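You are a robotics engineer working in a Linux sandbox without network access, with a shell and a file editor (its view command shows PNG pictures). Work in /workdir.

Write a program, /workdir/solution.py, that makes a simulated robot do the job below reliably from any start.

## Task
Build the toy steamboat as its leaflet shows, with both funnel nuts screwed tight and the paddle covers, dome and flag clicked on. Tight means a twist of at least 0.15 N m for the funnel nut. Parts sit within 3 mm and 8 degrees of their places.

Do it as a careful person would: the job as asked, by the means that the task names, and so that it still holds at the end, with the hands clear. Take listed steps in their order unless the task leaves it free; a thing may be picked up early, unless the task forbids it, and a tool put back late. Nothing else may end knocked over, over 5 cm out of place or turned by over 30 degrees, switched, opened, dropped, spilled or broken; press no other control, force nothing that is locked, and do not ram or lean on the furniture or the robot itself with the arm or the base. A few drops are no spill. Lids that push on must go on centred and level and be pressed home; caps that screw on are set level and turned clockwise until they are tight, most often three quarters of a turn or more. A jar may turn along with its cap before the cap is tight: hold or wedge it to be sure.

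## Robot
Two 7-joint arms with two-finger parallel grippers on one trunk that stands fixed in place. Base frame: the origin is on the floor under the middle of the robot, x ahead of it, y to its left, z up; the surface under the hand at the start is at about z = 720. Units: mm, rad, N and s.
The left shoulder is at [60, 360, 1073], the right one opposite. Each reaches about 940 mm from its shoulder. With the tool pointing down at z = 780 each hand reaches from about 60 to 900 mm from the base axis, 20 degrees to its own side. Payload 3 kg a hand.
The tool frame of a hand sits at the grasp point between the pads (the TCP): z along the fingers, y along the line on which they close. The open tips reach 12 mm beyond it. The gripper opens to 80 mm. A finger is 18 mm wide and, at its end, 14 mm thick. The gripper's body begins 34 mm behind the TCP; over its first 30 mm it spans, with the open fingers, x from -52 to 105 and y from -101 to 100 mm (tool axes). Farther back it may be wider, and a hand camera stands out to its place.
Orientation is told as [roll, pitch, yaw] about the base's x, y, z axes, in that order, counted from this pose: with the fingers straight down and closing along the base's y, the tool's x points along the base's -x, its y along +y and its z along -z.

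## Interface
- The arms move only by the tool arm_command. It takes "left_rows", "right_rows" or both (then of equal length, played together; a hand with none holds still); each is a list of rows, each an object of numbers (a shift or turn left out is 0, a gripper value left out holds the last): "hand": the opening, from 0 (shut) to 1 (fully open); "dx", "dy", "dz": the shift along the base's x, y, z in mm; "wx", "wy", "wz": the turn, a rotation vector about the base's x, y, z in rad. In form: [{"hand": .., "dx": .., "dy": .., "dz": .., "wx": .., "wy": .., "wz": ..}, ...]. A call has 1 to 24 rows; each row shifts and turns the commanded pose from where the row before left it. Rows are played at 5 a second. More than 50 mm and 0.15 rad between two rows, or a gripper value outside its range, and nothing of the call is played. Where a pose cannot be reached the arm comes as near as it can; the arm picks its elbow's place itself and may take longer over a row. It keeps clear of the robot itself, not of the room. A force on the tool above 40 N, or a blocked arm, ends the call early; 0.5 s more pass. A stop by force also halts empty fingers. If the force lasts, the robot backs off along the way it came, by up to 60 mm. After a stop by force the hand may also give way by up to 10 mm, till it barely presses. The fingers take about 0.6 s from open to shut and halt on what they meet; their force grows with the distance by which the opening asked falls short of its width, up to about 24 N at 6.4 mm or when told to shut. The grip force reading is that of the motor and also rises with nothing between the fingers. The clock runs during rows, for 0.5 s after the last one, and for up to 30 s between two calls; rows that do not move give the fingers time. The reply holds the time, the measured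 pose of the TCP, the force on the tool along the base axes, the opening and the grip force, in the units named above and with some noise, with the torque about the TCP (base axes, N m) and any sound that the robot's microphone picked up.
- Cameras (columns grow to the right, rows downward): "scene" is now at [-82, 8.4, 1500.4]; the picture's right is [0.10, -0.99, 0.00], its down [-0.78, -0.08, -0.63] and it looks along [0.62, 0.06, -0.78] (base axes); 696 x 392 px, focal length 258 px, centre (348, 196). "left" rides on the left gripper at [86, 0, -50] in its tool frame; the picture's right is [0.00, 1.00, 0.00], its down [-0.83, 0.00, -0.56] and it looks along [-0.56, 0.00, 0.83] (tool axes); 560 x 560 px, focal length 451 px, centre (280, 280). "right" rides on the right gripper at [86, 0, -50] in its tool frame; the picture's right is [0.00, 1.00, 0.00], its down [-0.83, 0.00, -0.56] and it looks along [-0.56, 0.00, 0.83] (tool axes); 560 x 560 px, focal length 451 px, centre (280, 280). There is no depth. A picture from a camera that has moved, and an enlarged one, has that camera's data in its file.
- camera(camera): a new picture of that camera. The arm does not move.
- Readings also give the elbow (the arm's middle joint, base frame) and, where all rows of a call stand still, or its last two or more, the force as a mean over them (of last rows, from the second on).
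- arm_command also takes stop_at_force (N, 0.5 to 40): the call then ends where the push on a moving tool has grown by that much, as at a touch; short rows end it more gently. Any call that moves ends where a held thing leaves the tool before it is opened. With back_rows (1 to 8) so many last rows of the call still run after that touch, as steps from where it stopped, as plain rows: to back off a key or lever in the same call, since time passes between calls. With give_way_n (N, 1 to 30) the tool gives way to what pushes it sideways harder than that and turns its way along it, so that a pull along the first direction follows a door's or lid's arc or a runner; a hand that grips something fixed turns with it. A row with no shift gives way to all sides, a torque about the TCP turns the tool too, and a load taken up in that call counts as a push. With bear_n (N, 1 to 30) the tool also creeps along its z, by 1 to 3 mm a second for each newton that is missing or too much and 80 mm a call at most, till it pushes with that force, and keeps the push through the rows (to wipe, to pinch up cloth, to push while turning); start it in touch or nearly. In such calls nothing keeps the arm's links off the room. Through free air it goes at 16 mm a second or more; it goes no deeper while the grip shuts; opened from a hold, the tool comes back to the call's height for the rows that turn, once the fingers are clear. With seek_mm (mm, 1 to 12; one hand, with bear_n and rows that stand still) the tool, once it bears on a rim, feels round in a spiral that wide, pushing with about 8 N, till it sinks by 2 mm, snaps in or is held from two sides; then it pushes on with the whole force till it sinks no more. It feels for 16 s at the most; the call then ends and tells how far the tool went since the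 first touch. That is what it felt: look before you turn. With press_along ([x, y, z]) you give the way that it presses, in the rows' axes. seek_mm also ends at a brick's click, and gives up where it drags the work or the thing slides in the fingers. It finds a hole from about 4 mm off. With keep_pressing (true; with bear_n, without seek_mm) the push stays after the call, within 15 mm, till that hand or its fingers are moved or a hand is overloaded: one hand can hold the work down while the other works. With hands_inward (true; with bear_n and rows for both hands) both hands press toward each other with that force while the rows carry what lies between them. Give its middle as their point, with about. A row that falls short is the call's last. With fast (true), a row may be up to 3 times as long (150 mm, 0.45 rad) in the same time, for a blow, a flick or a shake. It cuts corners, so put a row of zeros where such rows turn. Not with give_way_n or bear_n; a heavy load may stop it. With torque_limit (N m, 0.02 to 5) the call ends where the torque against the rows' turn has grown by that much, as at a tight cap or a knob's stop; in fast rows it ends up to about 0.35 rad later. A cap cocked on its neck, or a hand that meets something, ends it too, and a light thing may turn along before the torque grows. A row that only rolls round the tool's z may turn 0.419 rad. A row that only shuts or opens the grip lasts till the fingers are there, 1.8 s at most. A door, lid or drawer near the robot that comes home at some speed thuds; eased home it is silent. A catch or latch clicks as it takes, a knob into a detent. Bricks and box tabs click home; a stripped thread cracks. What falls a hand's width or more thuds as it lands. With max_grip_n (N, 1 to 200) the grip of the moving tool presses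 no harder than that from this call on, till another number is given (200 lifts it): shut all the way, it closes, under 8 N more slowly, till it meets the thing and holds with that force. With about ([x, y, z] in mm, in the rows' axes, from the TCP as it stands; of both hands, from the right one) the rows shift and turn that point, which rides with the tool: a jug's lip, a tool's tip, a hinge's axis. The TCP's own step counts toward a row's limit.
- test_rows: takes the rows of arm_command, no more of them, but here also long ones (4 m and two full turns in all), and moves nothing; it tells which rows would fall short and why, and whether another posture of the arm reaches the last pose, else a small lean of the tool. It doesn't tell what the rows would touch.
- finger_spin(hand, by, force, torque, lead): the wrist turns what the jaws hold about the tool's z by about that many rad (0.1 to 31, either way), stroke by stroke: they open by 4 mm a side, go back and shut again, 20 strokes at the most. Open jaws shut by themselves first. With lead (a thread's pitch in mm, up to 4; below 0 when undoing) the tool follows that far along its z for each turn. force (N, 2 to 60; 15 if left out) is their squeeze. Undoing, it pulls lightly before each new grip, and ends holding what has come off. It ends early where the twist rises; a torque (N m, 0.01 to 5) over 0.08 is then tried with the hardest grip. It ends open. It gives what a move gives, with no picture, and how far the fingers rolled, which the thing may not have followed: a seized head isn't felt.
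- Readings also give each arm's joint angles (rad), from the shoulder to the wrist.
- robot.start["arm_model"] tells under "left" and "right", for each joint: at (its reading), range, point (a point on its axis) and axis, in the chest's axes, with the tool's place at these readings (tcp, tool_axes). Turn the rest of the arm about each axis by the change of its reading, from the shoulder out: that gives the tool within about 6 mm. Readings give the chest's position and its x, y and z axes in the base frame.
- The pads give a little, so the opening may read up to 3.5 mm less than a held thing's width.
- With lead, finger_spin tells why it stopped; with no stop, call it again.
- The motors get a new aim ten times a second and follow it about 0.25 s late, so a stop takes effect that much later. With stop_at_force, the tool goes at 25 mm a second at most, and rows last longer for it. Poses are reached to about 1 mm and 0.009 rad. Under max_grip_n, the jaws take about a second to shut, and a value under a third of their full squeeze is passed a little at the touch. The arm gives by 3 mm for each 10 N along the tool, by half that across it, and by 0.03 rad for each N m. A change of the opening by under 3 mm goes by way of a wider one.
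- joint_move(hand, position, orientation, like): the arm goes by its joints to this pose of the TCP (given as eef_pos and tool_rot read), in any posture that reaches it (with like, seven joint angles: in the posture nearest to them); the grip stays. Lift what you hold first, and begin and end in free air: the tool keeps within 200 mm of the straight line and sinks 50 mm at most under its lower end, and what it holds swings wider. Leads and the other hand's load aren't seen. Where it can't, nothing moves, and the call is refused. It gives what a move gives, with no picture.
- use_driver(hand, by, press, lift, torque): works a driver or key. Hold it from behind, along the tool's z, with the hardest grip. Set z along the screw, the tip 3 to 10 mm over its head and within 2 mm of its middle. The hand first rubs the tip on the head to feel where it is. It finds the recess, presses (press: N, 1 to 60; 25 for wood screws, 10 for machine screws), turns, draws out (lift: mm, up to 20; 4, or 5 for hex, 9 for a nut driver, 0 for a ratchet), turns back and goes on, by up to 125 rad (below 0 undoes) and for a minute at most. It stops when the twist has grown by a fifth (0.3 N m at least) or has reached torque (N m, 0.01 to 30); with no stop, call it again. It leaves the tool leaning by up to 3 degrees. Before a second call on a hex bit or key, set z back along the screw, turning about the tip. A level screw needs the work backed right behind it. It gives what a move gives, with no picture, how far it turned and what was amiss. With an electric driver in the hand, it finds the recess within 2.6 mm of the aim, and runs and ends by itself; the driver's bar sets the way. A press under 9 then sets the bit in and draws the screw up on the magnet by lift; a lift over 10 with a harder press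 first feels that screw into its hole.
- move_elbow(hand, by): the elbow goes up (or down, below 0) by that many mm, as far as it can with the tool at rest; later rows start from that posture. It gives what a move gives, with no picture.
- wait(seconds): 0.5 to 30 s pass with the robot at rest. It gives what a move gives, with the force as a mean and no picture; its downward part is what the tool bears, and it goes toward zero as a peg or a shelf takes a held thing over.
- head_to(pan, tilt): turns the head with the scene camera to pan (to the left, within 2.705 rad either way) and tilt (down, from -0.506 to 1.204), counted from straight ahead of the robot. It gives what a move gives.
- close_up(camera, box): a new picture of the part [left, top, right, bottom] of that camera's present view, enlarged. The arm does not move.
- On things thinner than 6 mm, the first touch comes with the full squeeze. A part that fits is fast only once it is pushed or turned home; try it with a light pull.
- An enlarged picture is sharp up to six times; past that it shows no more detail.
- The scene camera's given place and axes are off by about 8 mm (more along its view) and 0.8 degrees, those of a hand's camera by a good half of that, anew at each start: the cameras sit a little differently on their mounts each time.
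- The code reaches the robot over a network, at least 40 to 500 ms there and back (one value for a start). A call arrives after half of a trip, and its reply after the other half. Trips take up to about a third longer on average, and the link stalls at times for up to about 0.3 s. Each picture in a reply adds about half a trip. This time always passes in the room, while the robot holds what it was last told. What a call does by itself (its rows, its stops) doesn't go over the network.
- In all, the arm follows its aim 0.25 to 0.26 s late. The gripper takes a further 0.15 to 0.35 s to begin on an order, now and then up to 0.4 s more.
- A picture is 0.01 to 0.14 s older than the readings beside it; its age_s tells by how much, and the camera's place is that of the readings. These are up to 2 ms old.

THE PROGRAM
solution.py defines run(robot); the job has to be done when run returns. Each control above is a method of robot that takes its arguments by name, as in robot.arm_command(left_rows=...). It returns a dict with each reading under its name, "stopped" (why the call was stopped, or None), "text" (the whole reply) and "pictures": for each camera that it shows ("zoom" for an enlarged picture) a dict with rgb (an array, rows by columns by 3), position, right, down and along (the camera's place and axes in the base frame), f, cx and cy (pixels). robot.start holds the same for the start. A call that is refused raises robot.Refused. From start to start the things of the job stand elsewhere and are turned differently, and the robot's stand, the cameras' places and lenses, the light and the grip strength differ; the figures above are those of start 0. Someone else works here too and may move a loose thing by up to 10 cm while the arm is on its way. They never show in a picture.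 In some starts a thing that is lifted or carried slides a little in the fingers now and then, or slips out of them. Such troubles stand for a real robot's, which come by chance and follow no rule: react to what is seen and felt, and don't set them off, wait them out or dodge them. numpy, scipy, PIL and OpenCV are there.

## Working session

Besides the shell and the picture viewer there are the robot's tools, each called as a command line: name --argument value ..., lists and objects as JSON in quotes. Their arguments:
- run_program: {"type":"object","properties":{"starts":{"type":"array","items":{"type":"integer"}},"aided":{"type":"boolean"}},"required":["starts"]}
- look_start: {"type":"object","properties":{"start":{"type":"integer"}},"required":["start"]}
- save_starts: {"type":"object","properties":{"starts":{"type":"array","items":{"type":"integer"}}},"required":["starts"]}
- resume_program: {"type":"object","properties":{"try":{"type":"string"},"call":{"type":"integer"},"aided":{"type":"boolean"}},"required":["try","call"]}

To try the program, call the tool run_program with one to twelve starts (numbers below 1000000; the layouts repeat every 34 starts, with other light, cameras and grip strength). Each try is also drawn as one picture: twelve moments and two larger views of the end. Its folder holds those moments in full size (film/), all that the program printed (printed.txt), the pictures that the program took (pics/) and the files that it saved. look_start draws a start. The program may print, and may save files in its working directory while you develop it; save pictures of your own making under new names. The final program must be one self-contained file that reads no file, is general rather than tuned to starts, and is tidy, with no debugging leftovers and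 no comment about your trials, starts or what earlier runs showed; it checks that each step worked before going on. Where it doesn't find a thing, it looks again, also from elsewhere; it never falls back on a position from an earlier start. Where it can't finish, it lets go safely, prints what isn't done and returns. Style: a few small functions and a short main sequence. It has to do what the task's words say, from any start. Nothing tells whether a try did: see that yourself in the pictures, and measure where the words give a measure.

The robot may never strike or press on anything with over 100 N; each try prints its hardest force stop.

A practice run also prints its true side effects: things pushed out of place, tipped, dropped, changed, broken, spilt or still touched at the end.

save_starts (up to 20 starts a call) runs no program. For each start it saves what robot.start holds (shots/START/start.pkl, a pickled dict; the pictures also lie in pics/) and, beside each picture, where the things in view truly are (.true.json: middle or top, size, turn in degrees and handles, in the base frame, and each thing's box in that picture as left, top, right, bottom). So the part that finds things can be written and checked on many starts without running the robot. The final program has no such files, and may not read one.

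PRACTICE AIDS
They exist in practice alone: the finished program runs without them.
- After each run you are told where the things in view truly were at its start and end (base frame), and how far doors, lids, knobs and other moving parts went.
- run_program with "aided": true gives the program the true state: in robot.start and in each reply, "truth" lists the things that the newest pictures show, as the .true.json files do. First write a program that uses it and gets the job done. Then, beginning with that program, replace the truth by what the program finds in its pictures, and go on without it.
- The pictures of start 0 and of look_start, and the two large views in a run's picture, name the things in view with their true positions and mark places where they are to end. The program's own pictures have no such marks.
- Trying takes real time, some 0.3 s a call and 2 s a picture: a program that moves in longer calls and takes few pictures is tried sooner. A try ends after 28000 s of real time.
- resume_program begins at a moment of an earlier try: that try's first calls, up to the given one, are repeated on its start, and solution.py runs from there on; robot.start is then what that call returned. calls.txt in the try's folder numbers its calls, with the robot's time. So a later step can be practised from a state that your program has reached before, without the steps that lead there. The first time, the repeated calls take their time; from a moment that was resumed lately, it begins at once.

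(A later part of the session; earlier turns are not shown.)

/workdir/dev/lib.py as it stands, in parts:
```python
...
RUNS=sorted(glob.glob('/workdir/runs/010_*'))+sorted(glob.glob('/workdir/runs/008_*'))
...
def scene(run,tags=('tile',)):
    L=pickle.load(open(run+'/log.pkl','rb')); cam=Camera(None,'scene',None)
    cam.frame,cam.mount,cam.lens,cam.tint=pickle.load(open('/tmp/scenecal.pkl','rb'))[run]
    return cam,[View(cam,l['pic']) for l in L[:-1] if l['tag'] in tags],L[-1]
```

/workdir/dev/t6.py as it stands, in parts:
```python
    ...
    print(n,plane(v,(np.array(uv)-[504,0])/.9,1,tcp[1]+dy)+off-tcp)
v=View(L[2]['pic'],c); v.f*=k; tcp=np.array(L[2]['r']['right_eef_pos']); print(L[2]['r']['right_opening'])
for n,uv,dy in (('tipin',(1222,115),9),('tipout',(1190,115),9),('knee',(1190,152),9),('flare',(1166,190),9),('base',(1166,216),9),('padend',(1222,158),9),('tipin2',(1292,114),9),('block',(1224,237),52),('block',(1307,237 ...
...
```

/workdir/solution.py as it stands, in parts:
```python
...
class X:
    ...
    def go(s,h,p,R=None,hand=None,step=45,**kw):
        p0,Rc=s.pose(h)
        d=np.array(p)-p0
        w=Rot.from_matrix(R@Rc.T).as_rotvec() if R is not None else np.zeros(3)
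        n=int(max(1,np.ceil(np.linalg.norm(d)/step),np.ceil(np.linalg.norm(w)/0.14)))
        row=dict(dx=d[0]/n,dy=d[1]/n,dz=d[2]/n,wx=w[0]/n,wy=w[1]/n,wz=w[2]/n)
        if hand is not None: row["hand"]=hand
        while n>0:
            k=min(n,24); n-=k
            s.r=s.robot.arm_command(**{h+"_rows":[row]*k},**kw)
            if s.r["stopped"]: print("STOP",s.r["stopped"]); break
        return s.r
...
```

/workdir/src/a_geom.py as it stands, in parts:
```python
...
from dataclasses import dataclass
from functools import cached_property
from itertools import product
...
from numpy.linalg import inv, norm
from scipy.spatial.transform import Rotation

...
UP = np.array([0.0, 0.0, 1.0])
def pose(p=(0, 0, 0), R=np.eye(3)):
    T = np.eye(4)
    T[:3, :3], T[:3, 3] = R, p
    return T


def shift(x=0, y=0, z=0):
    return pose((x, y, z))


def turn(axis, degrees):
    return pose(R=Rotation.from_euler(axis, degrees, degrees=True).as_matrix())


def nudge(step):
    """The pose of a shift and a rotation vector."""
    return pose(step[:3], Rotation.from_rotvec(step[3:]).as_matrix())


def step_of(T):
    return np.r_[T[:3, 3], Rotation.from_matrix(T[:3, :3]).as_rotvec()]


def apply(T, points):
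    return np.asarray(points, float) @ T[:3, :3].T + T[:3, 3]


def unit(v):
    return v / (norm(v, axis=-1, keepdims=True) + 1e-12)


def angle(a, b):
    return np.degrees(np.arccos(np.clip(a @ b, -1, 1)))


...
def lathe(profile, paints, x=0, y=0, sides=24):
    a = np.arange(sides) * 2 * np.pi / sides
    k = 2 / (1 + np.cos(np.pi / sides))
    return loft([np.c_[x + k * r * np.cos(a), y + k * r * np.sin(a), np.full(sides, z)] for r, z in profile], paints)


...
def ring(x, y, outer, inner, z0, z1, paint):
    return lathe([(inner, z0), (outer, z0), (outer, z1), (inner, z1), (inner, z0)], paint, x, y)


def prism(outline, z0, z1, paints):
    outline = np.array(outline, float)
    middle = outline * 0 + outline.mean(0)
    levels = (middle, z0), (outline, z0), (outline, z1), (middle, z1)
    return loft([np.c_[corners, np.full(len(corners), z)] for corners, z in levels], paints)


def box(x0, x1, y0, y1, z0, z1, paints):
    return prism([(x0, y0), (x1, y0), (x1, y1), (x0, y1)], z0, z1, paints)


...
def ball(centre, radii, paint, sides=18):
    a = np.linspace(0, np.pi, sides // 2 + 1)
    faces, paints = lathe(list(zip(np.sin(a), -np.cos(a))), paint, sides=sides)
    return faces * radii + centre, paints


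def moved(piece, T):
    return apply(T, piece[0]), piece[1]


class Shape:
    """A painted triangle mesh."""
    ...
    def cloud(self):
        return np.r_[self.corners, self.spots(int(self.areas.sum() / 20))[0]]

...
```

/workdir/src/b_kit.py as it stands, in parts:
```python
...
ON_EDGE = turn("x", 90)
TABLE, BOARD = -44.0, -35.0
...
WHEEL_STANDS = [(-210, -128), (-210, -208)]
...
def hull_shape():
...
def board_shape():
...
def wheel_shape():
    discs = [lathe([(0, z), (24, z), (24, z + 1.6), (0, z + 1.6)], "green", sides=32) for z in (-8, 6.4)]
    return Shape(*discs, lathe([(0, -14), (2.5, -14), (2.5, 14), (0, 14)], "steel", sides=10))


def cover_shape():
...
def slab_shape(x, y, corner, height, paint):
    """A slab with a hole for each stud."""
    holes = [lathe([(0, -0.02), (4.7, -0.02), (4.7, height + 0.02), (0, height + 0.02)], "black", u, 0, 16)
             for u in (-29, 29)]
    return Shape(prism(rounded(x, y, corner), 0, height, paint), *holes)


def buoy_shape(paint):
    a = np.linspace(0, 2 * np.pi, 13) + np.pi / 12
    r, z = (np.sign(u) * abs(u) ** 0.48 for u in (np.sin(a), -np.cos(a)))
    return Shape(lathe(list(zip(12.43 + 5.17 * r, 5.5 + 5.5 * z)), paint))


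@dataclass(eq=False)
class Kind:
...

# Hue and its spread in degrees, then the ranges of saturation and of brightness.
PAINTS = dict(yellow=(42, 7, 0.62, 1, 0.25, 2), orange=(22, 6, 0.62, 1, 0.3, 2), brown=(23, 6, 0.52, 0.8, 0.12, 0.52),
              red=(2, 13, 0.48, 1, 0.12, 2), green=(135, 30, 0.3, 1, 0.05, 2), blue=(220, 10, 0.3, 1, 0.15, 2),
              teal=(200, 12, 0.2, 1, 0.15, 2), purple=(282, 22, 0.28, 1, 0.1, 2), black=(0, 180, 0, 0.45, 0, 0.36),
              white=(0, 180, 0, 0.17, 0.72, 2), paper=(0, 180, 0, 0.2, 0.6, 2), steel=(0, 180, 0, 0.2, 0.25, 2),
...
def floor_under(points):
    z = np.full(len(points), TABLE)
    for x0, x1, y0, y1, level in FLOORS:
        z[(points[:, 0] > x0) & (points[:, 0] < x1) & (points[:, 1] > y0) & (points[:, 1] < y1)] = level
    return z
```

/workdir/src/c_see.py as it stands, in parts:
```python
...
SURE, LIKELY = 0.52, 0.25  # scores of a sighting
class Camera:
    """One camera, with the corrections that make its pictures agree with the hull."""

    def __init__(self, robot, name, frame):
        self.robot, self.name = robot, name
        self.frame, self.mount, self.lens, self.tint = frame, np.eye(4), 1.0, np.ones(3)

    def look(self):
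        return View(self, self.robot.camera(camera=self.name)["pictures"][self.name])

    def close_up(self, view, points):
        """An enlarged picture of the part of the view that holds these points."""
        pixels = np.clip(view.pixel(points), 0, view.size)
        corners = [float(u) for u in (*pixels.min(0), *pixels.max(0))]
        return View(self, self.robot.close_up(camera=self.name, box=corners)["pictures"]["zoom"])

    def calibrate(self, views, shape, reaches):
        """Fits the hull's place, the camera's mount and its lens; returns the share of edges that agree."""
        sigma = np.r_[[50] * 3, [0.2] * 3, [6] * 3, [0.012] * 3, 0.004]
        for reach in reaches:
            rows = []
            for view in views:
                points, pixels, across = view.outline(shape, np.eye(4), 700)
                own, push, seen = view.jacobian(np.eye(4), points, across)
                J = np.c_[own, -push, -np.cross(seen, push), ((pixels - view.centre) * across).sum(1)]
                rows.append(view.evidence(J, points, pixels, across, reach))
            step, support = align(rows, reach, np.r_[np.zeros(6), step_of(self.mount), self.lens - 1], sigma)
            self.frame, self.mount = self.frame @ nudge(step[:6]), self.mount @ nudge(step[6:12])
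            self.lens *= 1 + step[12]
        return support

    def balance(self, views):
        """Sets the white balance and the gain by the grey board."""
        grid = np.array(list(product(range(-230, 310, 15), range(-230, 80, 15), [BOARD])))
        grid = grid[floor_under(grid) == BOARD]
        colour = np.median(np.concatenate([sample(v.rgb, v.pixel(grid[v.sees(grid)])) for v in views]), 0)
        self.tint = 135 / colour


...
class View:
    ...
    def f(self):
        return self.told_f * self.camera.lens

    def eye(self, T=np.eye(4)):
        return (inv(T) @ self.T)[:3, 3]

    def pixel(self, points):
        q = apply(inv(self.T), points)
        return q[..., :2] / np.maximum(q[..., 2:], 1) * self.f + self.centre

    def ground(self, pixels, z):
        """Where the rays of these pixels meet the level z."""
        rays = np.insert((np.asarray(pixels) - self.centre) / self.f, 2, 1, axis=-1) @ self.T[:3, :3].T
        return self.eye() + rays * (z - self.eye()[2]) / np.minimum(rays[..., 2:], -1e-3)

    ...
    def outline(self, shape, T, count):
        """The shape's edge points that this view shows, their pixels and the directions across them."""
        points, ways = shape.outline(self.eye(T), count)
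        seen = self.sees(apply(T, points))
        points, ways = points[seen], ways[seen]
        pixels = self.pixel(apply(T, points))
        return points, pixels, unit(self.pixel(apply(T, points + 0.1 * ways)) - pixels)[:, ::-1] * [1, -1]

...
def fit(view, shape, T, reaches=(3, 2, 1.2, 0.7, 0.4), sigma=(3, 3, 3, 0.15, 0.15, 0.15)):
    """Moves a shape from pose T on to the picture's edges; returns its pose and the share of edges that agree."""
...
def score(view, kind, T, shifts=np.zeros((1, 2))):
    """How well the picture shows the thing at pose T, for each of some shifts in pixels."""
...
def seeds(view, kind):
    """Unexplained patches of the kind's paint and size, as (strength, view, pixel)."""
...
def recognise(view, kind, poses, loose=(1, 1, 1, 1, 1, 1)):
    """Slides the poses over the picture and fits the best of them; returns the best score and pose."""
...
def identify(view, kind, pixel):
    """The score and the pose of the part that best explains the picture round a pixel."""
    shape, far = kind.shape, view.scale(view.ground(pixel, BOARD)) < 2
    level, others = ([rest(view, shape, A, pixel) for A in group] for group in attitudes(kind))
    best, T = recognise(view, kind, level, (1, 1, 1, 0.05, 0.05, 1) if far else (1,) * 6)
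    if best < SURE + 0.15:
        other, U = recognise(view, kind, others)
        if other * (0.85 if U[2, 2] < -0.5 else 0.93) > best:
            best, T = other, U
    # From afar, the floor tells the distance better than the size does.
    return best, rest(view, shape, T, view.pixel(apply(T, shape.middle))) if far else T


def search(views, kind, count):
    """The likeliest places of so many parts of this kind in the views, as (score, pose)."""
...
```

View /workdir/m.png

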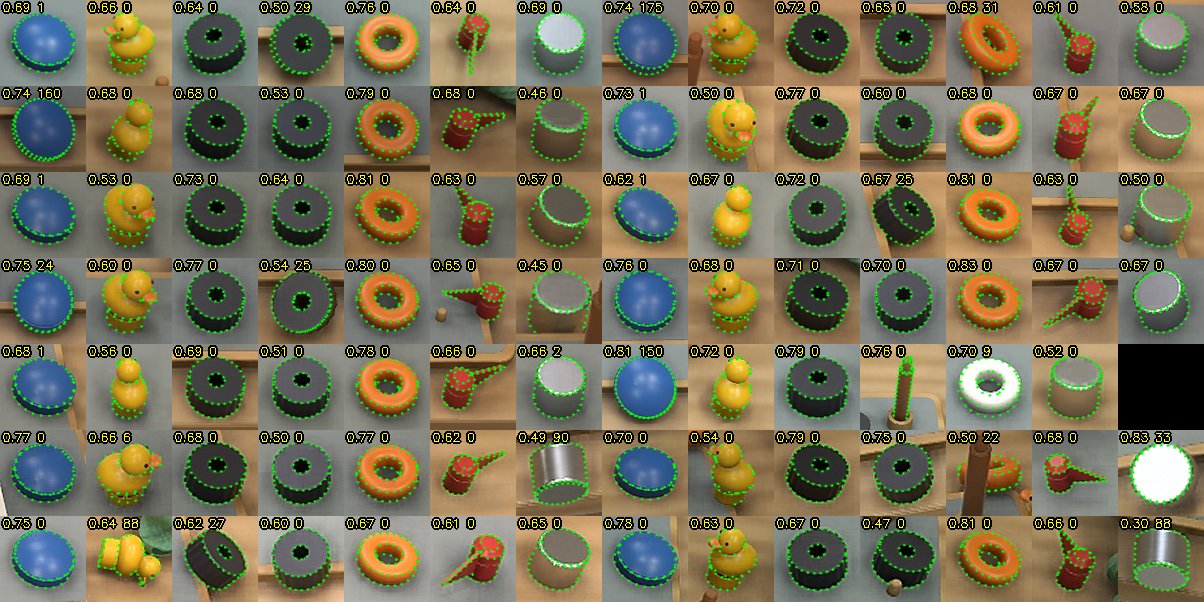

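```bash
cd /workdir && python - <<'E'
s=open('src/b_kit.py').read()
a=s.index('@dataclass(eq=False)'); b=s.index('# Hue and its spread')
s=s[:a]+'''def pinches(width, *heights, azimuths=(0,)):
    """Places for the middle of the pads' ends, the better ones first: y is the line of the jaws, z the way up."""
    return [(shift(z=z) @ turn("z", a), width) for z in heights for a in azimuths]


@dataclass(eq=False)
class Kind:
    """A sort of thing. It looks the same at `spins` turns about its z (0: at all), and upside down if it flips.

    Homes are the poses in which the board has holders for it.
    """
    name: str
    paint: str
    shape: Shape
    pinches: tuple = ()
    spins: int = 0
    flips: bool = False
    homes: tuple = ()


HULL = Kind("hull", "deck", Shape(*hull_shape()), spins=1)
FIXTURES = Shape(*hull_shape(), *board_shape())
LEAFLET = Kind("leaflet", "paper", Shape(moved(box(-212, 212, 0, 2, 0, 300, "paper"), turn("x", -30))), spins=1)
CABIN = Kind("cabin", "white", slab_shape(50, 26, 2, 27.5, "white"), pinches(52, 22, 14), spins=2)
ROOF = Kind("roof", "blue", slab_shape(53.75, 27.85, 5.7, 7.8, "blue"), pinches(55.7, 5.2), spins=2, flips=True,
            homes=[shift(36, -217, -27)])
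HOUSE = Kind("wheelhouse", "white", Shape(lathe(
    [(0, 20), (7.8, 20), (7.8, 0), (19, 0), (19, 26), (19, 35.5), (19, 42), (6, 42), (6, 47), (5, 48), (0, 48)],
    ["white"] * 4 + ["teal"] + ["white"] * 5)), pinches(38, 30, 35, 22))
COVER = Kind("paddle cover", "white", cover_shape(), pinches(31, 9, 14), spins=2)
WHEEL = Kind("paddle wheel", "green", wheel_shape(), [(shift(y=12.5) @ inv(ON_EDGE), 16)], flips=True,
             homes=[shift(x, y, -5) @ ON_EDGE for x, y in WHEEL_STANDS])
DOME = Kind("dome", "blue", Shape(lathe(
    [(0, 7), (6.3, 7), (6.3, 0), (21, 0), (21, 10), (20.5, 10), (19.5, 12.5), (16.6, 14.7), (12, 16.5), (6.3, 17.6), (0, 18)],
    "blue", sides=32)), pinches(42, 5.8))
FUNNEL = Kind("funnel", "yellow", Shape(lathe(
    [(4.55, 0), (11.9, 0), (11.9, 12.5), (11.9, 20), (11.9, 33.3), (6, 33.3), (4.55, 31.8), (4.55, 0)],
    ["yellow", "yellow", "red"] + ["yellow"] * 4)), pinches(23.8, 20, 25, 14), flips=True)
DUCK = Kind("duck", "yellow", Shape(
    lathe([(0, 0), (10.8, 0), (10.8, 10), (0, 10)], "yellow"), ball((-1, 0, 18), (15, 12.6, 11), "yellow"),
    ball((5, 0, 33), (8.8, 8.8, 8.8), "yellow"), ball((14.3, 0, 32), (5.2, 4.7, 1.9), "orange", 10)),
    pinches(25.2, 14, 18), spins=1)
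NUT = Kind("funnel nut", "black", Shape(ring(0, 0, 14.8, 4.3, 0, 14, "black")), pinches(29.6, 6.5), flips=True)
BUOYS = [Kind(paint + " lifebuoy", paint, buoy_shape(paint), pinches(35.2, 5.5), flips=True)
         for paint in ("orange", "white", "purple")]
FLAG = Kind("flag", "red", Shape(
    lathe([(0, 12), (4.1, 12), (4.1, 0), (7.9, 0), (7.9, 20), (4.7, 23), (0, 23)], "red", sides=16),
    moved(prism([(-31.7, 12.3), (-6, 3.2), (-6, 21)], -0.75, 0.75, "red"), ON_EDGE)),
    pinches(15.8, 8, 14, azimuths=(0, 20, -20)), spins=1)
MAST = Kind("mast", "brown", Shape(lathe(
    [(0, 0), (5.85, 0), (5.85, 66), (3.8, 66), (3.8, 77), (2.8, 78), (0, 78)], "brown", sides=16)),
    pinches(11.7, 48, 56, 60), homes=[shift(286, 52, BOARD)])
BALLAST = Kind("ballast", "steel", Shape(lathe([(0, 0), (13.5, 0), (13.5, 21.1), (12.6, 22), (0, 22)], "steel")),
               pinches(27, 20.5, 12), flips=True)
# The plainest things come first, so that they are not taken for later ones.
SEARCH_ORDER = [CABIN, ROOF, HOUSE, COVER, WHEEL, DOME, FUNNEL, DUCK, NUT, MAST, *BUOYS, FLAG, BALLAST]


@dataclass(eq=False)
class Seat:
    """Where a part belongs. It meets its mate `lead` mm higher, and may be let go up to `slide` mm higher."""
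    kind: Kind
    T: np.ndarray
    lead: float
    slide: float = 0
    fastening: str = ""


# In the leaflet's order.
SEATS = [Seat(BALLAST, shift(), 5.5, slide=12),
         *[Seat(WHEEL, shift(0, y, -5.8) @ ON_EDGE, 30) for y in (66, -66)],
         *[Seat(COVER, shift(0, y), 19, fastening="click") for y in (66, -66)],
         Seat(CABIN, shift(), 82, slide=20),
         Seat(ROOF, shift(z=27.5), 54.5, slide=10),
         *[Seat(FUNNEL, shift(x, 0, 35.3), 46.7, slide=10) for x in (-29, 29)],
         *[Seat(NUT, shift(x, 0, 68.6), 13.4, fastening="screw") for x in (-29, 29)],
         Seat(HOUSE, shift(83), 20, slide=8),
         Seat(DUCK, shift(132), 5.5),
         Seat(MAST, shift(173), 13.6),
         Seat(DOME, shift(83, 0, 42), 6, fastening="click"),
         Seat(FLAG, shift(173, 0, 66), 12, fastening="click"),
         *[Seat(buoy, shift(-82, 0, 11 * k), 36 - 11 * k, slide=28 - 11 * k) for k, buoy in enumerate(BUOYS)]]

'''+s[b:]
s=s.replace("black=(0, 180, 0, 0.45, 0, 0.36)","black=(0, 180, 0, 0.45, 0, 0.39)")
open('src/b_kit.py','w').write(s)
s=open('src/a_geom.py').read()
s=s.replace('''        return np.r_[self.corners, self.spots(int(self.areas.sum() / 20))[0]]''','''        """Points on the faces and along the sharp edges, some 4 mm apart."""
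        edges = [np.linspace(a, b, int(norm(b - a) / 4) + 2)[1:] for a, b in self.ends[self.sharp]]
        return np.concatenate([self.spots(int(self.areas.sum() / 25))[0], *edges])''')
open('src/a_geom.py','w').write(s)
s=open('src/c_see.py').read().replace("(0.85 if U[2, 2] < -0.5 else 0.93)","(0.75 if U[2, 2] < -0.5 else 0.93)")
open('src/c_see.py','w').write(s)
E
cat > src/d_arm.py <<'E'
# ---------------------------------------------------------------- the arms

class Trouble(Exception):
    """A step has not worked."""


FINGER = Shape(box(-9.5, 9.5, 0, 14, -12.5, 5, "hand"), box(-10.5, 10.5, 0, 25, 5, 35, "hand"))
CAMERA_IN_HAND = shift(-86, 0, 50) @ turn("y", -34.2)  # its -z is the line of sight
ROOM = 10  # by how much the open jaws are wider than a part


class Arm:
    """One arm with its hand and camera. Poses are those of the hand, in the hull's frame."""

    def __init__(self, robot, side, frame):
        self.robot, self.side, self.sign = robot, side, 1 if side == "left" else -1
        self.camera, self.reading = Camera(robot, side, frame), robot.start
        self.shoulder = np.array([60, 360 * self.sign, 1073])
        self.sight, self.refused = None, []

    @property
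    def T(self):
        position, angles = self.reading[self.side + "_eef_pos"], self.reading[self.side + "_tool_rot"]
        return inv(self.camera.frame) @ pose(position, Rotation.from_euler("xyz", angles).as_matrix())

    @property
    def opening(self):
        return self.reading[self.side + "_opening"]

    @property
    def parking(self):
        return inv(self.camera.frame) @ shift(380, 600 * self.sign, 1080) @ turn("z", -20 * self.sign)

    def fingers(self, width=0):
        return [(FINGER, self.T @ turn("z", a) @ shift(y=max(self.opening, width) / 2)) for a in (0, 180)]

    def posture(self, T):
        """A pose as its place, its lean and its yaw in the base frame, and the yaw's offset from mid-range."""
        T = self.camera.frame @ T
        lean = unit(np.cross(UP, T[:3, 2])) * np.radians(angle(UP, T[:3, 2]))
        level = Rotation.from_rotvec(-lean).as_matrix() @ T[:3, :3]
        x, y, _ = apply(T, 200 * UP) - self.shoulder
        middle = np.arctan2(y, x) - self.sign * np.pi / 4
        twist = (np.arctan2(level[1, 0], level[0, 0]) - middle + np.pi) % (2 * np.pi) - np.pi
        return np.r_[T[:3, 3], lean[:2], middle + twist], twist

    def strain(self, T):
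        """How awkward a pose is for this arm; infinite where it is out of reach."""
        lean = angle(UP, T[:3, 2])
        if lean > 66 or abs(T[2, 1]) > 0.45 or any(norm(step_of(inv(T) @ U) * [1, 1, 1, 99, 99, 99]) < 20 for U in self.refused):
            return np.inf
        twist, T = abs(np.degrees(self.posture(T)[1])), self.camera.frame @ T
        way = self.shoulder - apply(T, 207 * UP)
        reach = norm(way - 88 * unit(way - T[:3, 2] * (way @ T[:3, 2])))
        if twist > 150 or not 225 < reach < 715:
            return np.inf
        return (twist / 150) ** 4 + lean / 60 + max(0, 300 - reach, reach - 620) / 50

    def path(self, poses, mm, radians):
        """The poses with steps between them, turning the way that the wrist can go."""
        stops, path = [self.posture(T)[0] for T in poses], [poses[0]]
        for a, b in zip(stops, stops[1:]):
            count = int(max(norm((b - a)[:3]) / mm, (norm((b - a)[3:5]) + abs(b - a)[5]) / radians)) + 1
            for p in np.linspace(a, b, count + 1)[1:]:
                path.append(inv(self.camera.frame) @ nudge(np.r_[p[:5], 0]) @ turn("z", np.degrees(p[5])))
        return path

    def rows(self, poses, mm, radians):
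        path, rows = [self.camera.frame @ T for T in self.path([self.T, *poses], mm, radians)], []
        for A, B in zip(path, path[1:]):
            step = np.r_[B[:3, 3] - A[:3, 3], step_of(B @ inv(A))[3:]]
            rows.append(dict(zip(("dx", "dy", "dz", "wx", "wy", "wz"), step.tolist())))
        return rows

    def reaches(self, *poses):
        """Whether the arm can go through the poses; the first one that it can't reach is remembered."""
        for count in range(1, len(poses) + 1):
            reply = self.robot.test_rows(**{self.side + "_rows": self.rows(poses[:count], 400, 1.2)})
            if self.side + " hand would fall short" in reply:
                self.refused.append(poses[count - 1])
                return False
        return True

    def command(self, rows, **options):
        """Plays rows; returns why they were stopped, if they were."""
        for k in range(0, len(rows), 24):
            self.reading = self.robot.arm_command(**{self.side + "_rows": rows[k:k + 24]}, **options)
            if self.reading["stopped"]:
                return self.reading["stopped"]

    def move(self, *poses, opening=None):
        rows = self.rows(poses, 45, 0.14)
        if opening is not None:
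            rows[0]["hand"] = min(opening / 80, 1)
        stopped = self.command(rows + [{}])
        if stopped or norm(self.T[:3, 3] - poses[-1][:3, 3]) > 6:
            raise Trouble(f"the {self.side} arm did not arrive ({stopped})")

    def feel(self, T, force, mm=4):
        """Goes gently to a pose, or till it touches something; returns whether it did."""
        return bool(self.command(self.rows([T], mm, 0.05), stop_at_force=force))

    def grip(self, opening):
        self.command([{"hand": min(opening / 80, 1)}, {}, {}])


E
cat > src/e_plan.py <<'E'
# ---------------------------------------------------------------- planning grasps and paths

def hand_boxes(opening):
    """The half of the hand on its +y side, as the low and the high corners of boxes."""
    w = opening / 2
    boxes = np.array([(-9, w, -12, 9, w + 14, 5), (-9, w, 5, 9, w + 19.5, 13), (-10, w, 13, 10, w + 25, 35),
                      (-20, 0, 34.5, 20, 100, 105), (20, 0, 44.5, 54, 17, 105), (-107, 0, 49, -73, 14, 95),
                      (-77, 0, 69, -20, 6, 95), (-50, 0, 105, 50, 100, 300)])
    return boxes[:, :3], boxes[:, 3:]


def gap(T, opening, cloud):
    """How near the hand at pose T comes to the points, up to 20 mm."""
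    low, high = hand_boxes(opening)
    points = apply(inv(T), cloud).astype(np.float32)
    points[:, 1] = abs(points[:, 1])
    points = points[((points > low.min(0) - 20) & (points < high.max(0) + 20)).all(1)][:, None]
    return norm(np.maximum(np.maximum(low - points, points - high), 0), axis=2).min(initial=20)


def height(T, opening):
    """How near the hand at pose T comes to the floor."""
    low, high = hand_boxes(opening)
    corners = np.concatenate([np.where(pick, low, high) for pick in product((0, 1), (0, 1), [1])])
    corners = apply(T, np.r_[corners, corners * [1, -1, 1]])
    return (corners[:, 2] - floor_under(corners)).min()


@cache
def grasps(kind):
    """The hand's poses in the part's frame, as (cost, pose, width), the best first."""
    found = []
    for rank, (pinch, width) in enumerate(kind.pinches):
        for pitch, yaw in product((0, 12, 25, 40, 52, 64, 90, -12, -25, -40, -52, -64, -90), (0, 180)[:1 + (kind.spins == 1)]):
            grasp = pinch @ turn("z", yaw) @ turn("y", pitch) @ shift(z=8)
            if gap(grasp, width + ROOM, kind.shape.cloud) > 2:
                found.append((0.3 * rank + abs(pitch) / 20, grasp, width))
    return sorted(found, key=lambda grasp: grasp[0])


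def twins(kind, T):
    """The poses in which a part would look as it does at T, apart from flips."""
    if kind.spins:
        return [T @ turn("z", a) for a in range(0, 360, 360 // kind.spins)]
    x, y, _ = T[2, :3] if abs(T[2, 2]) < 0.999 else T[0, :3]
    return [T @ turn("z", np.degrees(np.arctan2(y, x)) + a) for a in range(0, 360, 15)]


def flipped(kind, T):
    return T @ pose(kind.shape.middle) @ turn("x", 180) @ pose(-kind.shape.middle)


def best_hold(arm, grasp, opening, poses, cloud, slide=0):
    """Of the part's poses the one where the hand has the most ease and room: (cost, part's pose, hand's rise)."""
    best = np.inf, None, 0
    for strain, T in sorted(((arm.strain(T @ grasp), T) for T in poses), key=lambda s: s[0]):
        near = cloud[norm(cloud - T[:3, 3], axis=1) < 260] if strain < best[0] else None
        for rise in np.arange(0, slide + 1):
            hand = shift(z=rise) @ T @ grasp
            if strain + rise / 8 < best[0] and height(hand, opening) > 1 and (room := gap(hand, opening, near)) > 1:
                cost = strain + rise / 8 + 3 / room
                if cost < best[0] and gap(hand @ shift(z=25), opening, near) > 1:
                    best = cost, T, rise
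    return best


def route(arm, goal, opening, cloud, load):
    """The lowest way to the goal that keeps the hand, and the points that it carries, clear of the cloud."""
    start, tree = arm.T, cKDTree(cloud)

    def clear(T):
        carried = apply(T, load)
        return (height(T, opening) > 12 and gap(T, opening, cloud) > 12 and tree.query(carried, distance_upper_bound=15)[0]
                .min(initial=15) > 10 and (carried[:, 2] - floor_under(carried)).min(initial=15) > 10)

    def raised(T, z):
        return shift(z=max(0, z - T[2, 3])) @ T

    for a, b in sorted(product(range(0, 301, 30), repeat=2), key=lambda z: sum(z) + max(z) / 9):
        way = [raised(start, a), raised(goal, b)]
        if min(a - start[2, 3], b - goal[2, 3]) > -30 and all(map(clear, arm.path(way, 20, 0.15)[1:-1])):
            return way + [goal]
    return [raised(start, 300), raised(goal, 300), goal]


E
python - <<'E'
s=open('/workdir/src/a_geom.py').read().replace("import cached_property","import cache, cached_property").replace("from scipy.spatial.transform","from scipy.spatial import cKDTree\nfrom scipy.spatial.transform")
open('/workdir/src/a_geom.py','w').write(s)
E
cat > src/f_job.py <<'E'
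# ---------------------------------------------------------------- the job

@dataclass(eq=False)
class Part:
    kind: Kind
    T: np.ndarray
    seated: bool = False


class Job:
    """What is known of the table, and the steps that are done on it."""

    def __init__(self, robot):
        frame = shift(600, 0, 764) @ turn("z", -90)
        self.robot, self.head = robot, Camera(robot, "scene", frame)
        self.arms = [Arm(robot, side, frame) for side in ("right", "left")]
        self.parts, self.leaflet, self.cloths = [], None, np.zeros((0, 3))
        self.fixed = FIXTURES.cloud[FIXTURES.cloud[:, 2] > floor_under(FIXTURES.cloud * [1.01, 1.01, 1]) + 0.5]
        self.busy = self.held = self.grasp = None

    def things(self, but=None):
        return [(LEAFLET.shape, self.leaflet)] + [(p.kind.shape, p.T) for p in self.parts if p is not but]

    def cloud(self, but=None):
        return np.concatenate([self.fixed] + [apply(T, shape.cloud[::1 + 8 * (shape is LEAFLET.shape)])
                                              for shape, T in self.things(but)])

    def look(self, arm, part=None, width=0):
        view = arm.camera.look()
        view.blockers = arm.fingers(width) + [(FIXTURES, np.eye(4))] + self.things(part)
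        return view

    def travel(self, arm, goal, opening=None):
        if self.busy not in (None, arm):
            self.park()
        self.busy = arm
        load = apply(inv(self.grasp), self.held.kind.shape.cloud[::3]) if self.held else np.zeros((0, 3))
        arm.move(*route(arm, goal, max(arm.opening, opening or 0), self.cloud(self.held), load), opening=opening)

    def park(self):
        if self.busy:
            self.travel(self.busy, self.busy.parking)
        self.busy = None

    # Looking round.

    def find_hull(self):
        for arm in self.arms:
            arm.move(arm.parking)
        self.robot.head_to(pan=0, tilt=0.8)
        head, wide = self.head, self.head.look()
        head.tint = np.full(3, 150 / np.median(wide.rgb.max(2)))
        for x, y in ((0, 0), (-300, 0), (300, 0), (0, -150), (0, 200)):
            view = head.close_up(wide, list(product((x - 400, x + 400), (y - 220, y + 230), [-15])))
            spots = [view.ground(pixel, 0) for _, _, pixel in sorted(seeds(view, HULL), key=lambda seed: -seed[0])[:3]]
            found = [recognise(view, HULL, [pose(p) @ turn("z", a) @ shift(-40) for a in range(0, 360, 12)]) for p in spots]
            best, T = max(found, key=lambda f: f[0], default=(0, None))
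            if best > 0.35:
                break
        else:
            raise Trouble("the hull is not in sight")
        head.frame = head.frame @ T
        head.calibrate([view], FIXTURES, (6, 4, 3, 2, 1.2, 1))
        head.balance([view])
        for arm in self.arms:
            arm.camera.frame = head.frame
        view = head.close_up(wide, list(product((-400, 450), (60, 330), (TABLE, 120))))
        stands = [shift(x, 150, TABLE) @ turn("z", a) for a in range(-28, 29, 4) for x in (-40, 80)]
        self.leaflet = recognise(view, LEAFLET, stands, (2, 2, 0.01, 0.01, 0.01, 1))[1]

    def collect(self, views, kinds):
        """Looks in the views for the missing parts of these kinds."""
        for kind in kinds:
            missing = sum(seat.kind is kind for seat in SEATS) - sum(part.kind is kind for part in self.parts)
            for view in views:
                view.blockers = [b for b in view.blockers if b[0] is FINGER] + [(FIXTURES, np.eye(4))] + self.things()
            if missing:
                self.parts += [Part(kind, T) for _, T in search(views, kind, missing)]

    def survey(self):
        """Finds the loose parts anew, with the arms out of the way."""
        self.park()
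        self.parts, wide = [part for part in self.parts if part.seated], self.head.look()
        self.collect([self.head.close_up(wide, list(product((x, x + 380), (y, y + 290), (TABLE, -10))))
                      for x in (-470, -160, 150) for y in (-310, -70)], SEARCH_ORDER)

    def aim(self, arm, point, distance, yaw, tilt):
        """Turns the hand's camera to a point, from this far and tilted so far from straight down."""
        self.travel(arm, pose(point) @ turn("yz", (-tilt, yaw)) @ shift(z=distance) @ inv(CAMERA_IN_HAND), opening=80)
        return self.look(arm)

    def calibrate(self, arm):
        camera, views = arm.camera, []
        ahead = -np.degrees(step_of(camera.frame)[5])
        for x, distance, yaw, tilt in ((40, 340, 5, 35), (20, 290, 80, 50), (40, 320, 165, 20), (20, 230, 90, 10)):
            views.append(self.aim(arm, (x, 0, 0), distance, ahead - arm.sign * yaw, tilt))
            views[-1].blockers = arm.fingers() + self.things()
        start = camera.frame
        camera.balance(views)
        for view, (found, T) in zip(views[:1], [fit(views[0], HULL.shape, np.eye(4), (20, 14, 10, 7, 5), (25, 25, 10, 0.01, 0.01, 0.03))[::-1]]):
            camera.frame = start @ T
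        arm.sight = camera.calibrate(views, HULL.shape, (8, 6, 4, 3, 1.5, 0.8, 0.5, 0.4))
        for view in views:
            view.blockers = [(shape, inv(camera.frame) @ start @ T if shape is FINGER else T) for shape, T in view.blockers]
        camera.balance(views)

    # Taking a part.

    def plan(self, part, seats):
        """The easiest way to take a part to one of the seats: arm, seat, grasp, width, and its pose at both ends."""
        kind, cloud, best, cheapest = part.kind, self.cloud(part), None, np.inf
        starts = twins(kind, part.T) + (twins(kind, flipped(kind, part.T)) if kind.flips else [])
        for (cost, grasp, width), arm in product(grasps(kind), self.arms):
            cost += 0.3 * (arm is not self.busy) + 12 * max(0, 0.55 - arm.sight)
            if cost < cheapest:
                take, start, _ = best_hold(arm, grasp, width + ROOM, starts, cloud)
                for rank, seat in enumerate(seats):
                    if cost + take + rank / 10 < cheapest:
                        put, end, _ = best_hold(arm, grasp, width + ROOM, twins(kind, seat.T), cloud, seat.slide)
                        if cost + take + put + rank / 10 < cheapest:
                            cheapest, best = cost + take + put + rank / 10, (arm, seat, grasp, width, start, end)
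        return best

    def spare_seats(self, part):
        """Free spots where a part can be stood upright, the nearest first."""
        shape, tree = part.kind.shape, cKDTree(self.cloud(part)[self.cloud(part)[:, 2] > BOARD + 2][:, :2])
        spots = [(x, y, BOARD) for x in range(-200, 281, 30) for y in range(-200, -99, 25)]
        spots = [p for p in spots if tree.query(p[:2])[0] > norm(shape.corners[:, :2], axis=1).max() + 25]
        spots.sort(key=lambda p: norm(p - part.T[:3, 3]))
        return [Seat(part.kind, pose(p) @ turn("z", a), 0) for p in spots[:4] for a in range(0, 360 * part.kind.spins and 360 // part.kind.spins or 1, 30)]

    def refit(self, view, part):
        """Brings a loose part's pose up to date from a near view; raises if the part is not there."""
        kind, middle = part.kind, apply(part.T, part.kind.shape.middle)
        found = [recognise(view, kind, [part.T])]
        if found[0][0] < SURE + 0.15:
            found += [(s * 0.95, T) for s, T in search([view], kind, 1)]
        best, T = max(found, key=lambda f: f[0])
        if best < LIKELY:
            self.parts.remove(part)
            raise Trouble(f"the {kind.name} is no longer where it was")
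        part.T = fit(view, kind.shape, T, (1.2, 0.7, 0.4))[0]

    def take(self, part, seat):
        """Picks a part up for its seat, or for a spare spot if it lies badly; returns the arm, the width and that place."""
        seen = False
        for _ in range(8):
            plan = self.plan(part, [seat]) or self.plan(part, self.spare_seats(part))
            if not plan:
                raise Trouble(f"there is no way to grasp the {part.kind.name}")
            arm, goal, grasp, width, start, end = plan
            hand, over = start @ grasp, start @ grasp @ shift(z=50)
            if seen and arm is self.busy and norm(step_of(inv(arm.T) @ over) * [1, 1, 1, 60, 60, 60]) < 18:
                break
            if arm is not self.busy:
                self.park()
            if arm.reaches(over, hand, shift(z=40) @ hand, shift(z=goal.lead + 20) @ end @ grasp, end @ grasp):
                self.travel(arm, over, opening=width + ROOM)
                self.refit(self.look(arm, part), part)
                seen = True
        else:
            raise Trouble(f"the hand does not get over the {part.kind.name}")
        if arm.feel(hand @ shift(z=35), 6) or arm.feel(hand @ shift(z=14), 6) or arm.feel(hand, 6):
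            if norm(arm.T[:3, 3] - hand[:3, 3]) > 3:
                arm.move(arm.T @ shift(z=40))
                raise Trouble(f"the hand met something on its way to the {part.kind.name}")
        self.grasp = inv(start) @ arm.T
        arm.grip(0)
        if not -5 < arm.opening - width < 2.5:
            arm.grip(width + ROOM)
            arm.move(arm.T @ shift(z=50))
            raise Trouble(f"the jaws did not close on the {part.kind.name}")
        self.held, part.seated = part, False
        arm.feel(shift(z=30) @ arm.T, 15, mm=6)
        return arm, width, goal

    # Setting it down.

    def check_grasp(self, arm, width):
        """Sees how the part now sits between the fingers."""
        part, shape = self.held, self.held.kind.shape
        if arm.opening < width - 7:
            self.held = None
            self.parts.remove(part)
            raise Trouble(f"the {part.kind.name} slipped out of the fingers")
        view, hand = self.look(arm, part, width), arm.T
        starts = [hand @ shift(z=-dz) @ turn("y", a) @ inv(self.grasp) for dz, a in product((0, 4), (0, 12, -12))]
        part.T, support = max((fit(view, shape, T, (2.5, 1.5, 0.8, 0.5, 0.3), (3, 3, 3, 0.1, 0.1, 0.1)) for T in starts), key=lambda f: f[1])
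        self.grasp = inv(part.T) @ hand
        return view

    def put(self, arm, width, seat):
        """Lowers the held part into its seat, fastens it and lets go."""
        part, cloud = self.held, self.cloud(self.held)
        for _ in range(3):
            _, end, rise = best_hold(arm, self.grasp, width + ROOM, twins(seat.kind, seat.T), cloud, seat.slide)
            if end is None:
                raise Trouble(f"the {part.kind.name} sits askew in the fingers")
            over = shift(z=max(seat.lead, rise) + 24) @ end @ self.grasp
            if norm(step_of(inv(arm.T) @ over) * [1, 1, 1, 60, 60, 60]) < 12:
                break
            self.travel(arm, over)
            self.check_grasp(arm, width)
        hand = end @ self.grasp
        for z in (16, 8, 2):
            arm.feel(shift(z=max(seat.lead, rise) + z) @ hand, 6, mm=3)
        if seat.lead > rise:
            arm.feel(shift(z=rise or -2) @ hand, 6, mm=3)
        if seat.fastening == "click":
            arm.feel(shift(z=-9) @ hand, 25, mm=1.5)
        if seat.fastening == "screw":
            for _ in range(3):
                arm.reading = self.robot.finger_spin(hand=arm.side, by=25, force=20, torque=0.22, lead=1.5)
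                break
        arm.grip(width + ROOM)
        self.held, part.T = None, end
        arm.move(arm.T @ shift(z=45))
        return part

    def inspect(self, arm, part, seat):
        part.T, support = fit(self.look(arm, part), part.kind.shape, part.T)
        part.seated = seat in SEATS

    def place(self, seat):
        for _ in range(3):
            loose = [part for part in self.parts if part.kind is seat.kind and not part.seated]
            part = loose[0]
            arm, width, goal = self.take(part, seat)
            self.put(arm, width, goal)
            self.inspect(arm, part, goal)
            if part.seated:
                return


def run(robot):
    job = Job(robot)
    job.find_hull()
    job.survey()
    for arm in job.arms:
        job.calibrate(arm)
    for seat in SEATS:
        job.place(seat)
    job.park()
E
cat > dev/hook.py <<'E'


# ================================================================ DEV HOOK (not part of the final program)
import pickle as _pk, time as _tm, traceback as _tb, os as _os, sys as _sy
np.set_printoptions(suppress=True, precision=1, linewidth=200)
_LOG, _IMS, _N = open("log.txt", "w"), [], [0]
def _p(*a):
    print(*a, file=_LOG, flush=True)
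def _f(T):
    s = step_of(T); return "[%.1f %.1f %.1f | %.1f %.1f %.1f]" % (*s[:3], *np.degrees(s[3:]))
def _draw(v, shape, T, text, size=200):
    im = np.ascontiguousarray(v.rgb[:, :, ::-1]); U = v.outline(shape, T, 120)[1]
    C = v.pixel(apply(T, shape.corners)); c = (C.max(0) + C.min(0)) / 2; h = min((C.max(0) - C.min(0)).max() * .7, 330); o = c - h; k = size / (2 * h)
    im = cv2.warpAffine(im, np.array([[k, 0, -k * o[0]], [0, k, -k * o[1]]]), (size, size), flags=cv2.INTER_AREA)
    for u in (U - o) * k: cv2.circle(im, tuple(np.round(u * 8).astype(int)), 5, (0, 255, 0), -1, cv2.LINE_AA, 3)
    text = "%d %s" % (len(_IMS), text)
    cv2.putText(im, text, (2, 12), 0, .42, (0, 0, 0), 3); cv2.putText(im, text, (2, 12), 0, .42, (0, 255, 255), 1)
    _IMS.append(im); cv2.imwrite("o%03d.jpg" % (len(_IMS) - 1), im)
class _Spy:
    def __init__(s, robot): s.r = robot; s.start = robot.start; s.Refused = robot.Refused; s.job = None
    def __getattr__(s, name):
        def call(**kw):
            r = getattr(s.r, name)(**kw); _N[0] += 1
            if name in ("camera", "close_up", "head_to"): return r
            if name == "test_rows":
                for k in r:
                    if "fall short" in k: _p("   #%d test_rows" % _N[0], k, str(r[k])[:200])
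                return r
            side = kw.get("hand") or ("left" if "left_rows" in kw else "right")
            arm = [a for a in s.job.arms if a.side == side][0]; old, arm.reading = arm.reading, r
            opts = {k: v for k, v in kw.items() if not k.endswith("_rows") and k != "hand"}
            extra = {k: v for k, v in r.items() if k not in s.start and k not in ("pictures", "truth") and "joints allow" not in k and "arm_model" != k}
            held = " part " + _f(arm.T @ inv(s.job.grasp)) if s.job.held else " " + _f(arm.T)
            _p("   #%d %.0fs %s %s%s F%s o%.1f" % (_N[0], r["time_s"], side[0], name if name != "arm_command" else len(kw[side + "_rows"]), held, np.array(r[side + "_force"]) @ arm.camera.frame[:3, :3], r[side + "_opening"]),
               opts or "", (r["stopped"] or "")[:90], extra or "")
            arm.reading = old
            return r
        return call
_last = {}
def _wrap(cls, name, after):
    old = getattr(cls, name)
    def new(self, *a, **k):
        before = a[1].T.copy() if len(a) > 1 and isinstance(a[1], Part) else self.grasp
        r = old(self, *a, **k); after(self, r, before, *a); return r
    setattr(cls, name, new)
def _keep(self, r, b, *a): _last["view"] = r
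def _sup(v, part): return fit(v, part.kind.shape, part.T, (.4,))[1]
def _refit(self, r, b, view, part):
    _p(" refit", part.kind.name, _f(part.T), "moved", norm(apply(b, part.kind.shape.middle) - apply(part.T, part.kind.shape.middle)).round(1), "score %.2f sup %.2f" % (score(view, part.kind, part.T)[0], _sup(view, part)), "img", len(_IMS))
    _draw(view, part.kind.shape, part.T, "see " + part.kind.name)
def _grasp(self, r, b, arm, width):
    v, part = _last["view"], self.held
    bl = v.blockers; v.blockers = [x for x in bl if x[0] is not FIXTURES] + [(part.kind.shape, part.T)]
    H, q = fit(v, HULL.shape, np.eye(4), (1.5, .8, .5, .4), (1, 1, 1, .003, .003, .003)); v.blockers = bl
    c = apply(H, part.T[:3, 3] * [1, 1, 0]) - part.T[:3, 3] * [1, 1, 0]
    _p(" in hand", part.kind.name, "slip", _f(inv(self.grasp) @ b), "sup %.2f" % _sup(v, part), "hull off", c.round(2), "%.2f" % q, "img", len(_IMS))
    _draw(v, part.kind.shape, part.T, "held")
def _inspect(self, r, b, arm, part, seat):
    v = _last["view"]
    _p(" INSPECT", part.kind.name, "off", _f(inv(b) @ part.T), "sup %.2f" % _sup(v, part), part.seated, "img", len(_IMS)); _draw(v, part.kind.shape, part.T, "set")
def _survey(self, r, b):
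    _p("survey:", "; ".join("%s %s t%d" % (p.kind.name, p.T[:3, 3].round(), angle(p.T[:3, 2], UP)) for p in self.parts if not p.seated))
def _calib(self, r, b, arm):
    c = arm.camera; _p("calib", arm.side, "%.2f" % arm.sight, _f(c.frame), _f(c.mount), "%.4f" % c.lens, c.tint.round(2).tolist())
for _n, _a in (("look", _keep), ("refit", _refit), ("check_grasp", _grasp), ("inspect", _inspect), ("survey", _survey), ("calibrate", _calib)):
    _wrap(Job, _n, _a)
def _state(job):
    cam = lambda c: (c.frame, c.mount, c.lens, c.tint)
    return dict(head=cam(job.head), arms=[(cam(a.camera), a.sight) for a in job.arms], leaflet=job.leaflet, cloths=job.cloths, busy=job.busy and job.busy.side,
                parts=[(p.kind.name, p.T, p.seated) for p in job.parts])
def _load(job, st):
    job.head.frame, job.head.mount, job.head.lens, job.head.tint = st["head"]
    for a, (c, q) in zip(job.arms, st["arms"]):
        a.camera.frame, a.camera.mount, a.camera.lens, a.camera.tint = c; a.sight = q
        if a.side == st["busy"]: job.busy = a
    job.leaflet, job.cloths = st["leaflet"], st["cloths"]
    job.parts = [Part([k for k in SEARCH_ORDER if k.name == n][0], T, s) for n, T, s in st["parts"]]
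_init, _place, _run = Job.__init__, Job.place, run
def _new_init(self, robot):
    _init(self, robot); robot.job = self
def _new_place(self, seat):
    k = SEATS.index(seat)
    if k < _FROM or k >= _TO: return True
    _p("== seat", k, seat.kind.name, "after call", _N[0], "cpu %.0f" % _tm.process_time()); _pk.dump(_state(self), open("state%02d.pkl" % k, "wb"))
    return _place(self, seat)
Job.__init__, Job.place = _new_init, _new_place
def run(robot):
    if _STATE:
        import base64
        Job.find_hull = lambda self: _load(self, _pk.loads(base64.b64decode(_STATE)))
        Job.calibrate = lambda self, arm: None
        real = Job.survey
        def once(self): Job.survey = real
        Job.survey = once
    try:
        _run(_Spy(robot))
    except Exception:
        _p(_tb.format_exc()); print(_tb.format_exc()[-600:])
    _p("end cpu %.0f" % _tm.process_time())
E
cat > build.sh <<'E'
#!/bin/bash
# build.sh final | build.sh dev [to] | build.sh resume RUN_DIR SEAT [to]
cd /workdir; cat src/*.py > solution.py
[ "$1" = final ] && exit
if [ "$1" = resume ]; then
  printf '\n_STATE="%s"\n_FROM,_TO=%s,%s\n' "$(base64 -w0 runs/$2/state$(printf %02d $3).pkl)" $3 ${4:-99} >> solution.py; grep "^== seat $3 " runs/$2/log.txt
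else printf '\n_STATE=None\n_FROM,_TO=0,%s\n' ${2:-99} >> solution.py; fi
cat dev/hook.py >> solution.py
E
chmod +x build.sh; ./build.sh dev
cat > dev/p1.py <<'E'
exec(open('/workdir/dev/lib.py').read())
st=pickle.load(open('/workdir/shots/0/start.pkl','rb'))
class R: start=st
job=Job(R); print(len(job.fixed))
cam,V,info=scene(RUNS[0]); cam.balance(V); job.leaflet=shift(-13,136,TABLE)
for a in job.arms: a.camera.frame=cam.frame; a.sight=.6
job.collect(V,SEARCH_ORDER)
for seat in SEATS:
    t=time.time(); part=[p for p in job.parts if p.kind is seat.kind and not p.seated][0]
    pl=job.plan(part,[seat])
    if pl:
        arm,goal,grasp,width,start,end=pl; job.busy=arm
        c,_,rise=best_hold(arm,grasp,width+ROOM,[end],job.cloud(part),seat.slide)
        print(seat.kind.name,arm.side,step_of(grasp),'take',step_of(start@grasp),'put',step_of(end@grasp),'rise',rise,'gap %.1f'%gap(shift(z=rise)@end@grasp,width+ROOM,job.cloud(part)),'%.1fs'%(time.time()-t))
    else: print(seat.kind.name,'NONE')
    part.T,part.seated=seat.T,True
E
OMP_NUM_THREADS=1 python dev/p1.py
```

```text
4941
ballast left [ 0.   0.  28.5  0.   0.   0. ] take [ 208.94 -198.32   -6.48   -0.     -0.      0.  ] put [ 0.    0.   28.5   0.    0.    0.26] rise 12 gap 3.0 16.5s
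paddle wheel NONE
paddle wheel NONE
paddle cover NONE
paddle cover left [ 0.  0. 17.  0.  0.  0.] take [-330.22 -123.27  -26.87    0.     -0.      1.18] put [  0. -66.  17.   0.   0.   0.] rise 0 gap 5.1 0.1s
cabin NONE
roof left [ 0.   0.  13.2  0.   0.   0. ] take [  35.03 -218.29  -14.01    0.01   -0.     -0.  ] put [ 0.   0.  40.7  0.   0.   0. ] rise 1 gap 4.2 0.1s
funnel left [ 0.  0. 28.  0.  0.  0.] take [-360.25 -235.37  -15.92    0.01   -0.      1.05] put [-29.     0.    63.3    0.     0.     0.26] rise 0 gap 13.0 0.4s
funnel left [ 0.  0. 28.  0.  0.  0.] take [ -55.01 -268.32  -15.97    0.      0.      1.57] put [29.    0.   63.3   0.    0.    0.26] rise 0 gap 13.0 0.4s
funnel nut left [ 0.   0.  14.5  0.   0.   0. ] take [ -90.7  -150.15  -20.46    0.      0.      0.26] put [-29.     0.    83.1    0.     0.     0.26] rise 0 gap 8.2 0.3s
funnel nut left [-6.3   0.   11.43  0.   -0.91  0.  ] take [-224.18 -242.69  -11.68    0.2     0.12    1.72] put [29.   -6.3  80.03  0.71 -0.71  1.45] rise 0 gap 6.4 0.7s
wheelhouse right [ 0.  0. 43.  0.  0.  0.] take [-188.26 -275.42    2.63    0.17    0.3    -2.03] put [83.    0.   43.    0.    0.    2.88] rise 0 gap 4.9 3.7s
duck right [ 0.    0.   22.    0.    0.    3.14] take [289.46 163.77 -21.99  -0.    -0.     0.29] put [132.     0.    22.     0.     0.     3.14] rise 0 gap 5.2 0.2s
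mast right [ 0.  0. 56.  0.  0.  0.] take [286.13  51.98  20.98  -0.     0.     2.62] put [173.     0.    56.     0.     0.     3.14] rise 0 gap 19.5 0.2s
dome right [ 0.   0.  13.8  0.   0.   0. ] take [ 279.94 -205.98  -20.8     0.     -0.02    2.36] put [83.    0.   55.8   0.    0.    2.88] rise 0 gap 7.1 0.4s
flag right [ 0.    0.   16.    0.    0.    3.14] take [ 378.51 -228.97  -27.99    0.      0.     -1.87] put [173.     0.    82.     0.     0.     3.14] rise 0 gap 8.1 0.2s
orange lifebuoy left [ 0.   0.  13.5  0.   0.   0. ] take [ 121.09 -209.19  -21.51    0.01    0.     -1.31] put [-82.     0.    13.5    0.     0.     2.62] rise 1 gap 2.5 5.9s
white lifebuoy right [ 0.   0.  13.5  0.   0.   0. ] take [ 436.42 -187.92  -28.46    0.1    -0.13    1.33] put [-82.     0.    24.5    0.     0.     2.62] rise 0 gap 3.4 9.4s
purple lifebuoy right [ 0.   0.  13.5  0.   0.   0. ] take [401.76 -62.75 -30.49  -0.    -0.01   2.36] put [-82.     0.    35.5    0.     0.     2.62] rise 0 gap 3.6 1.2s
```

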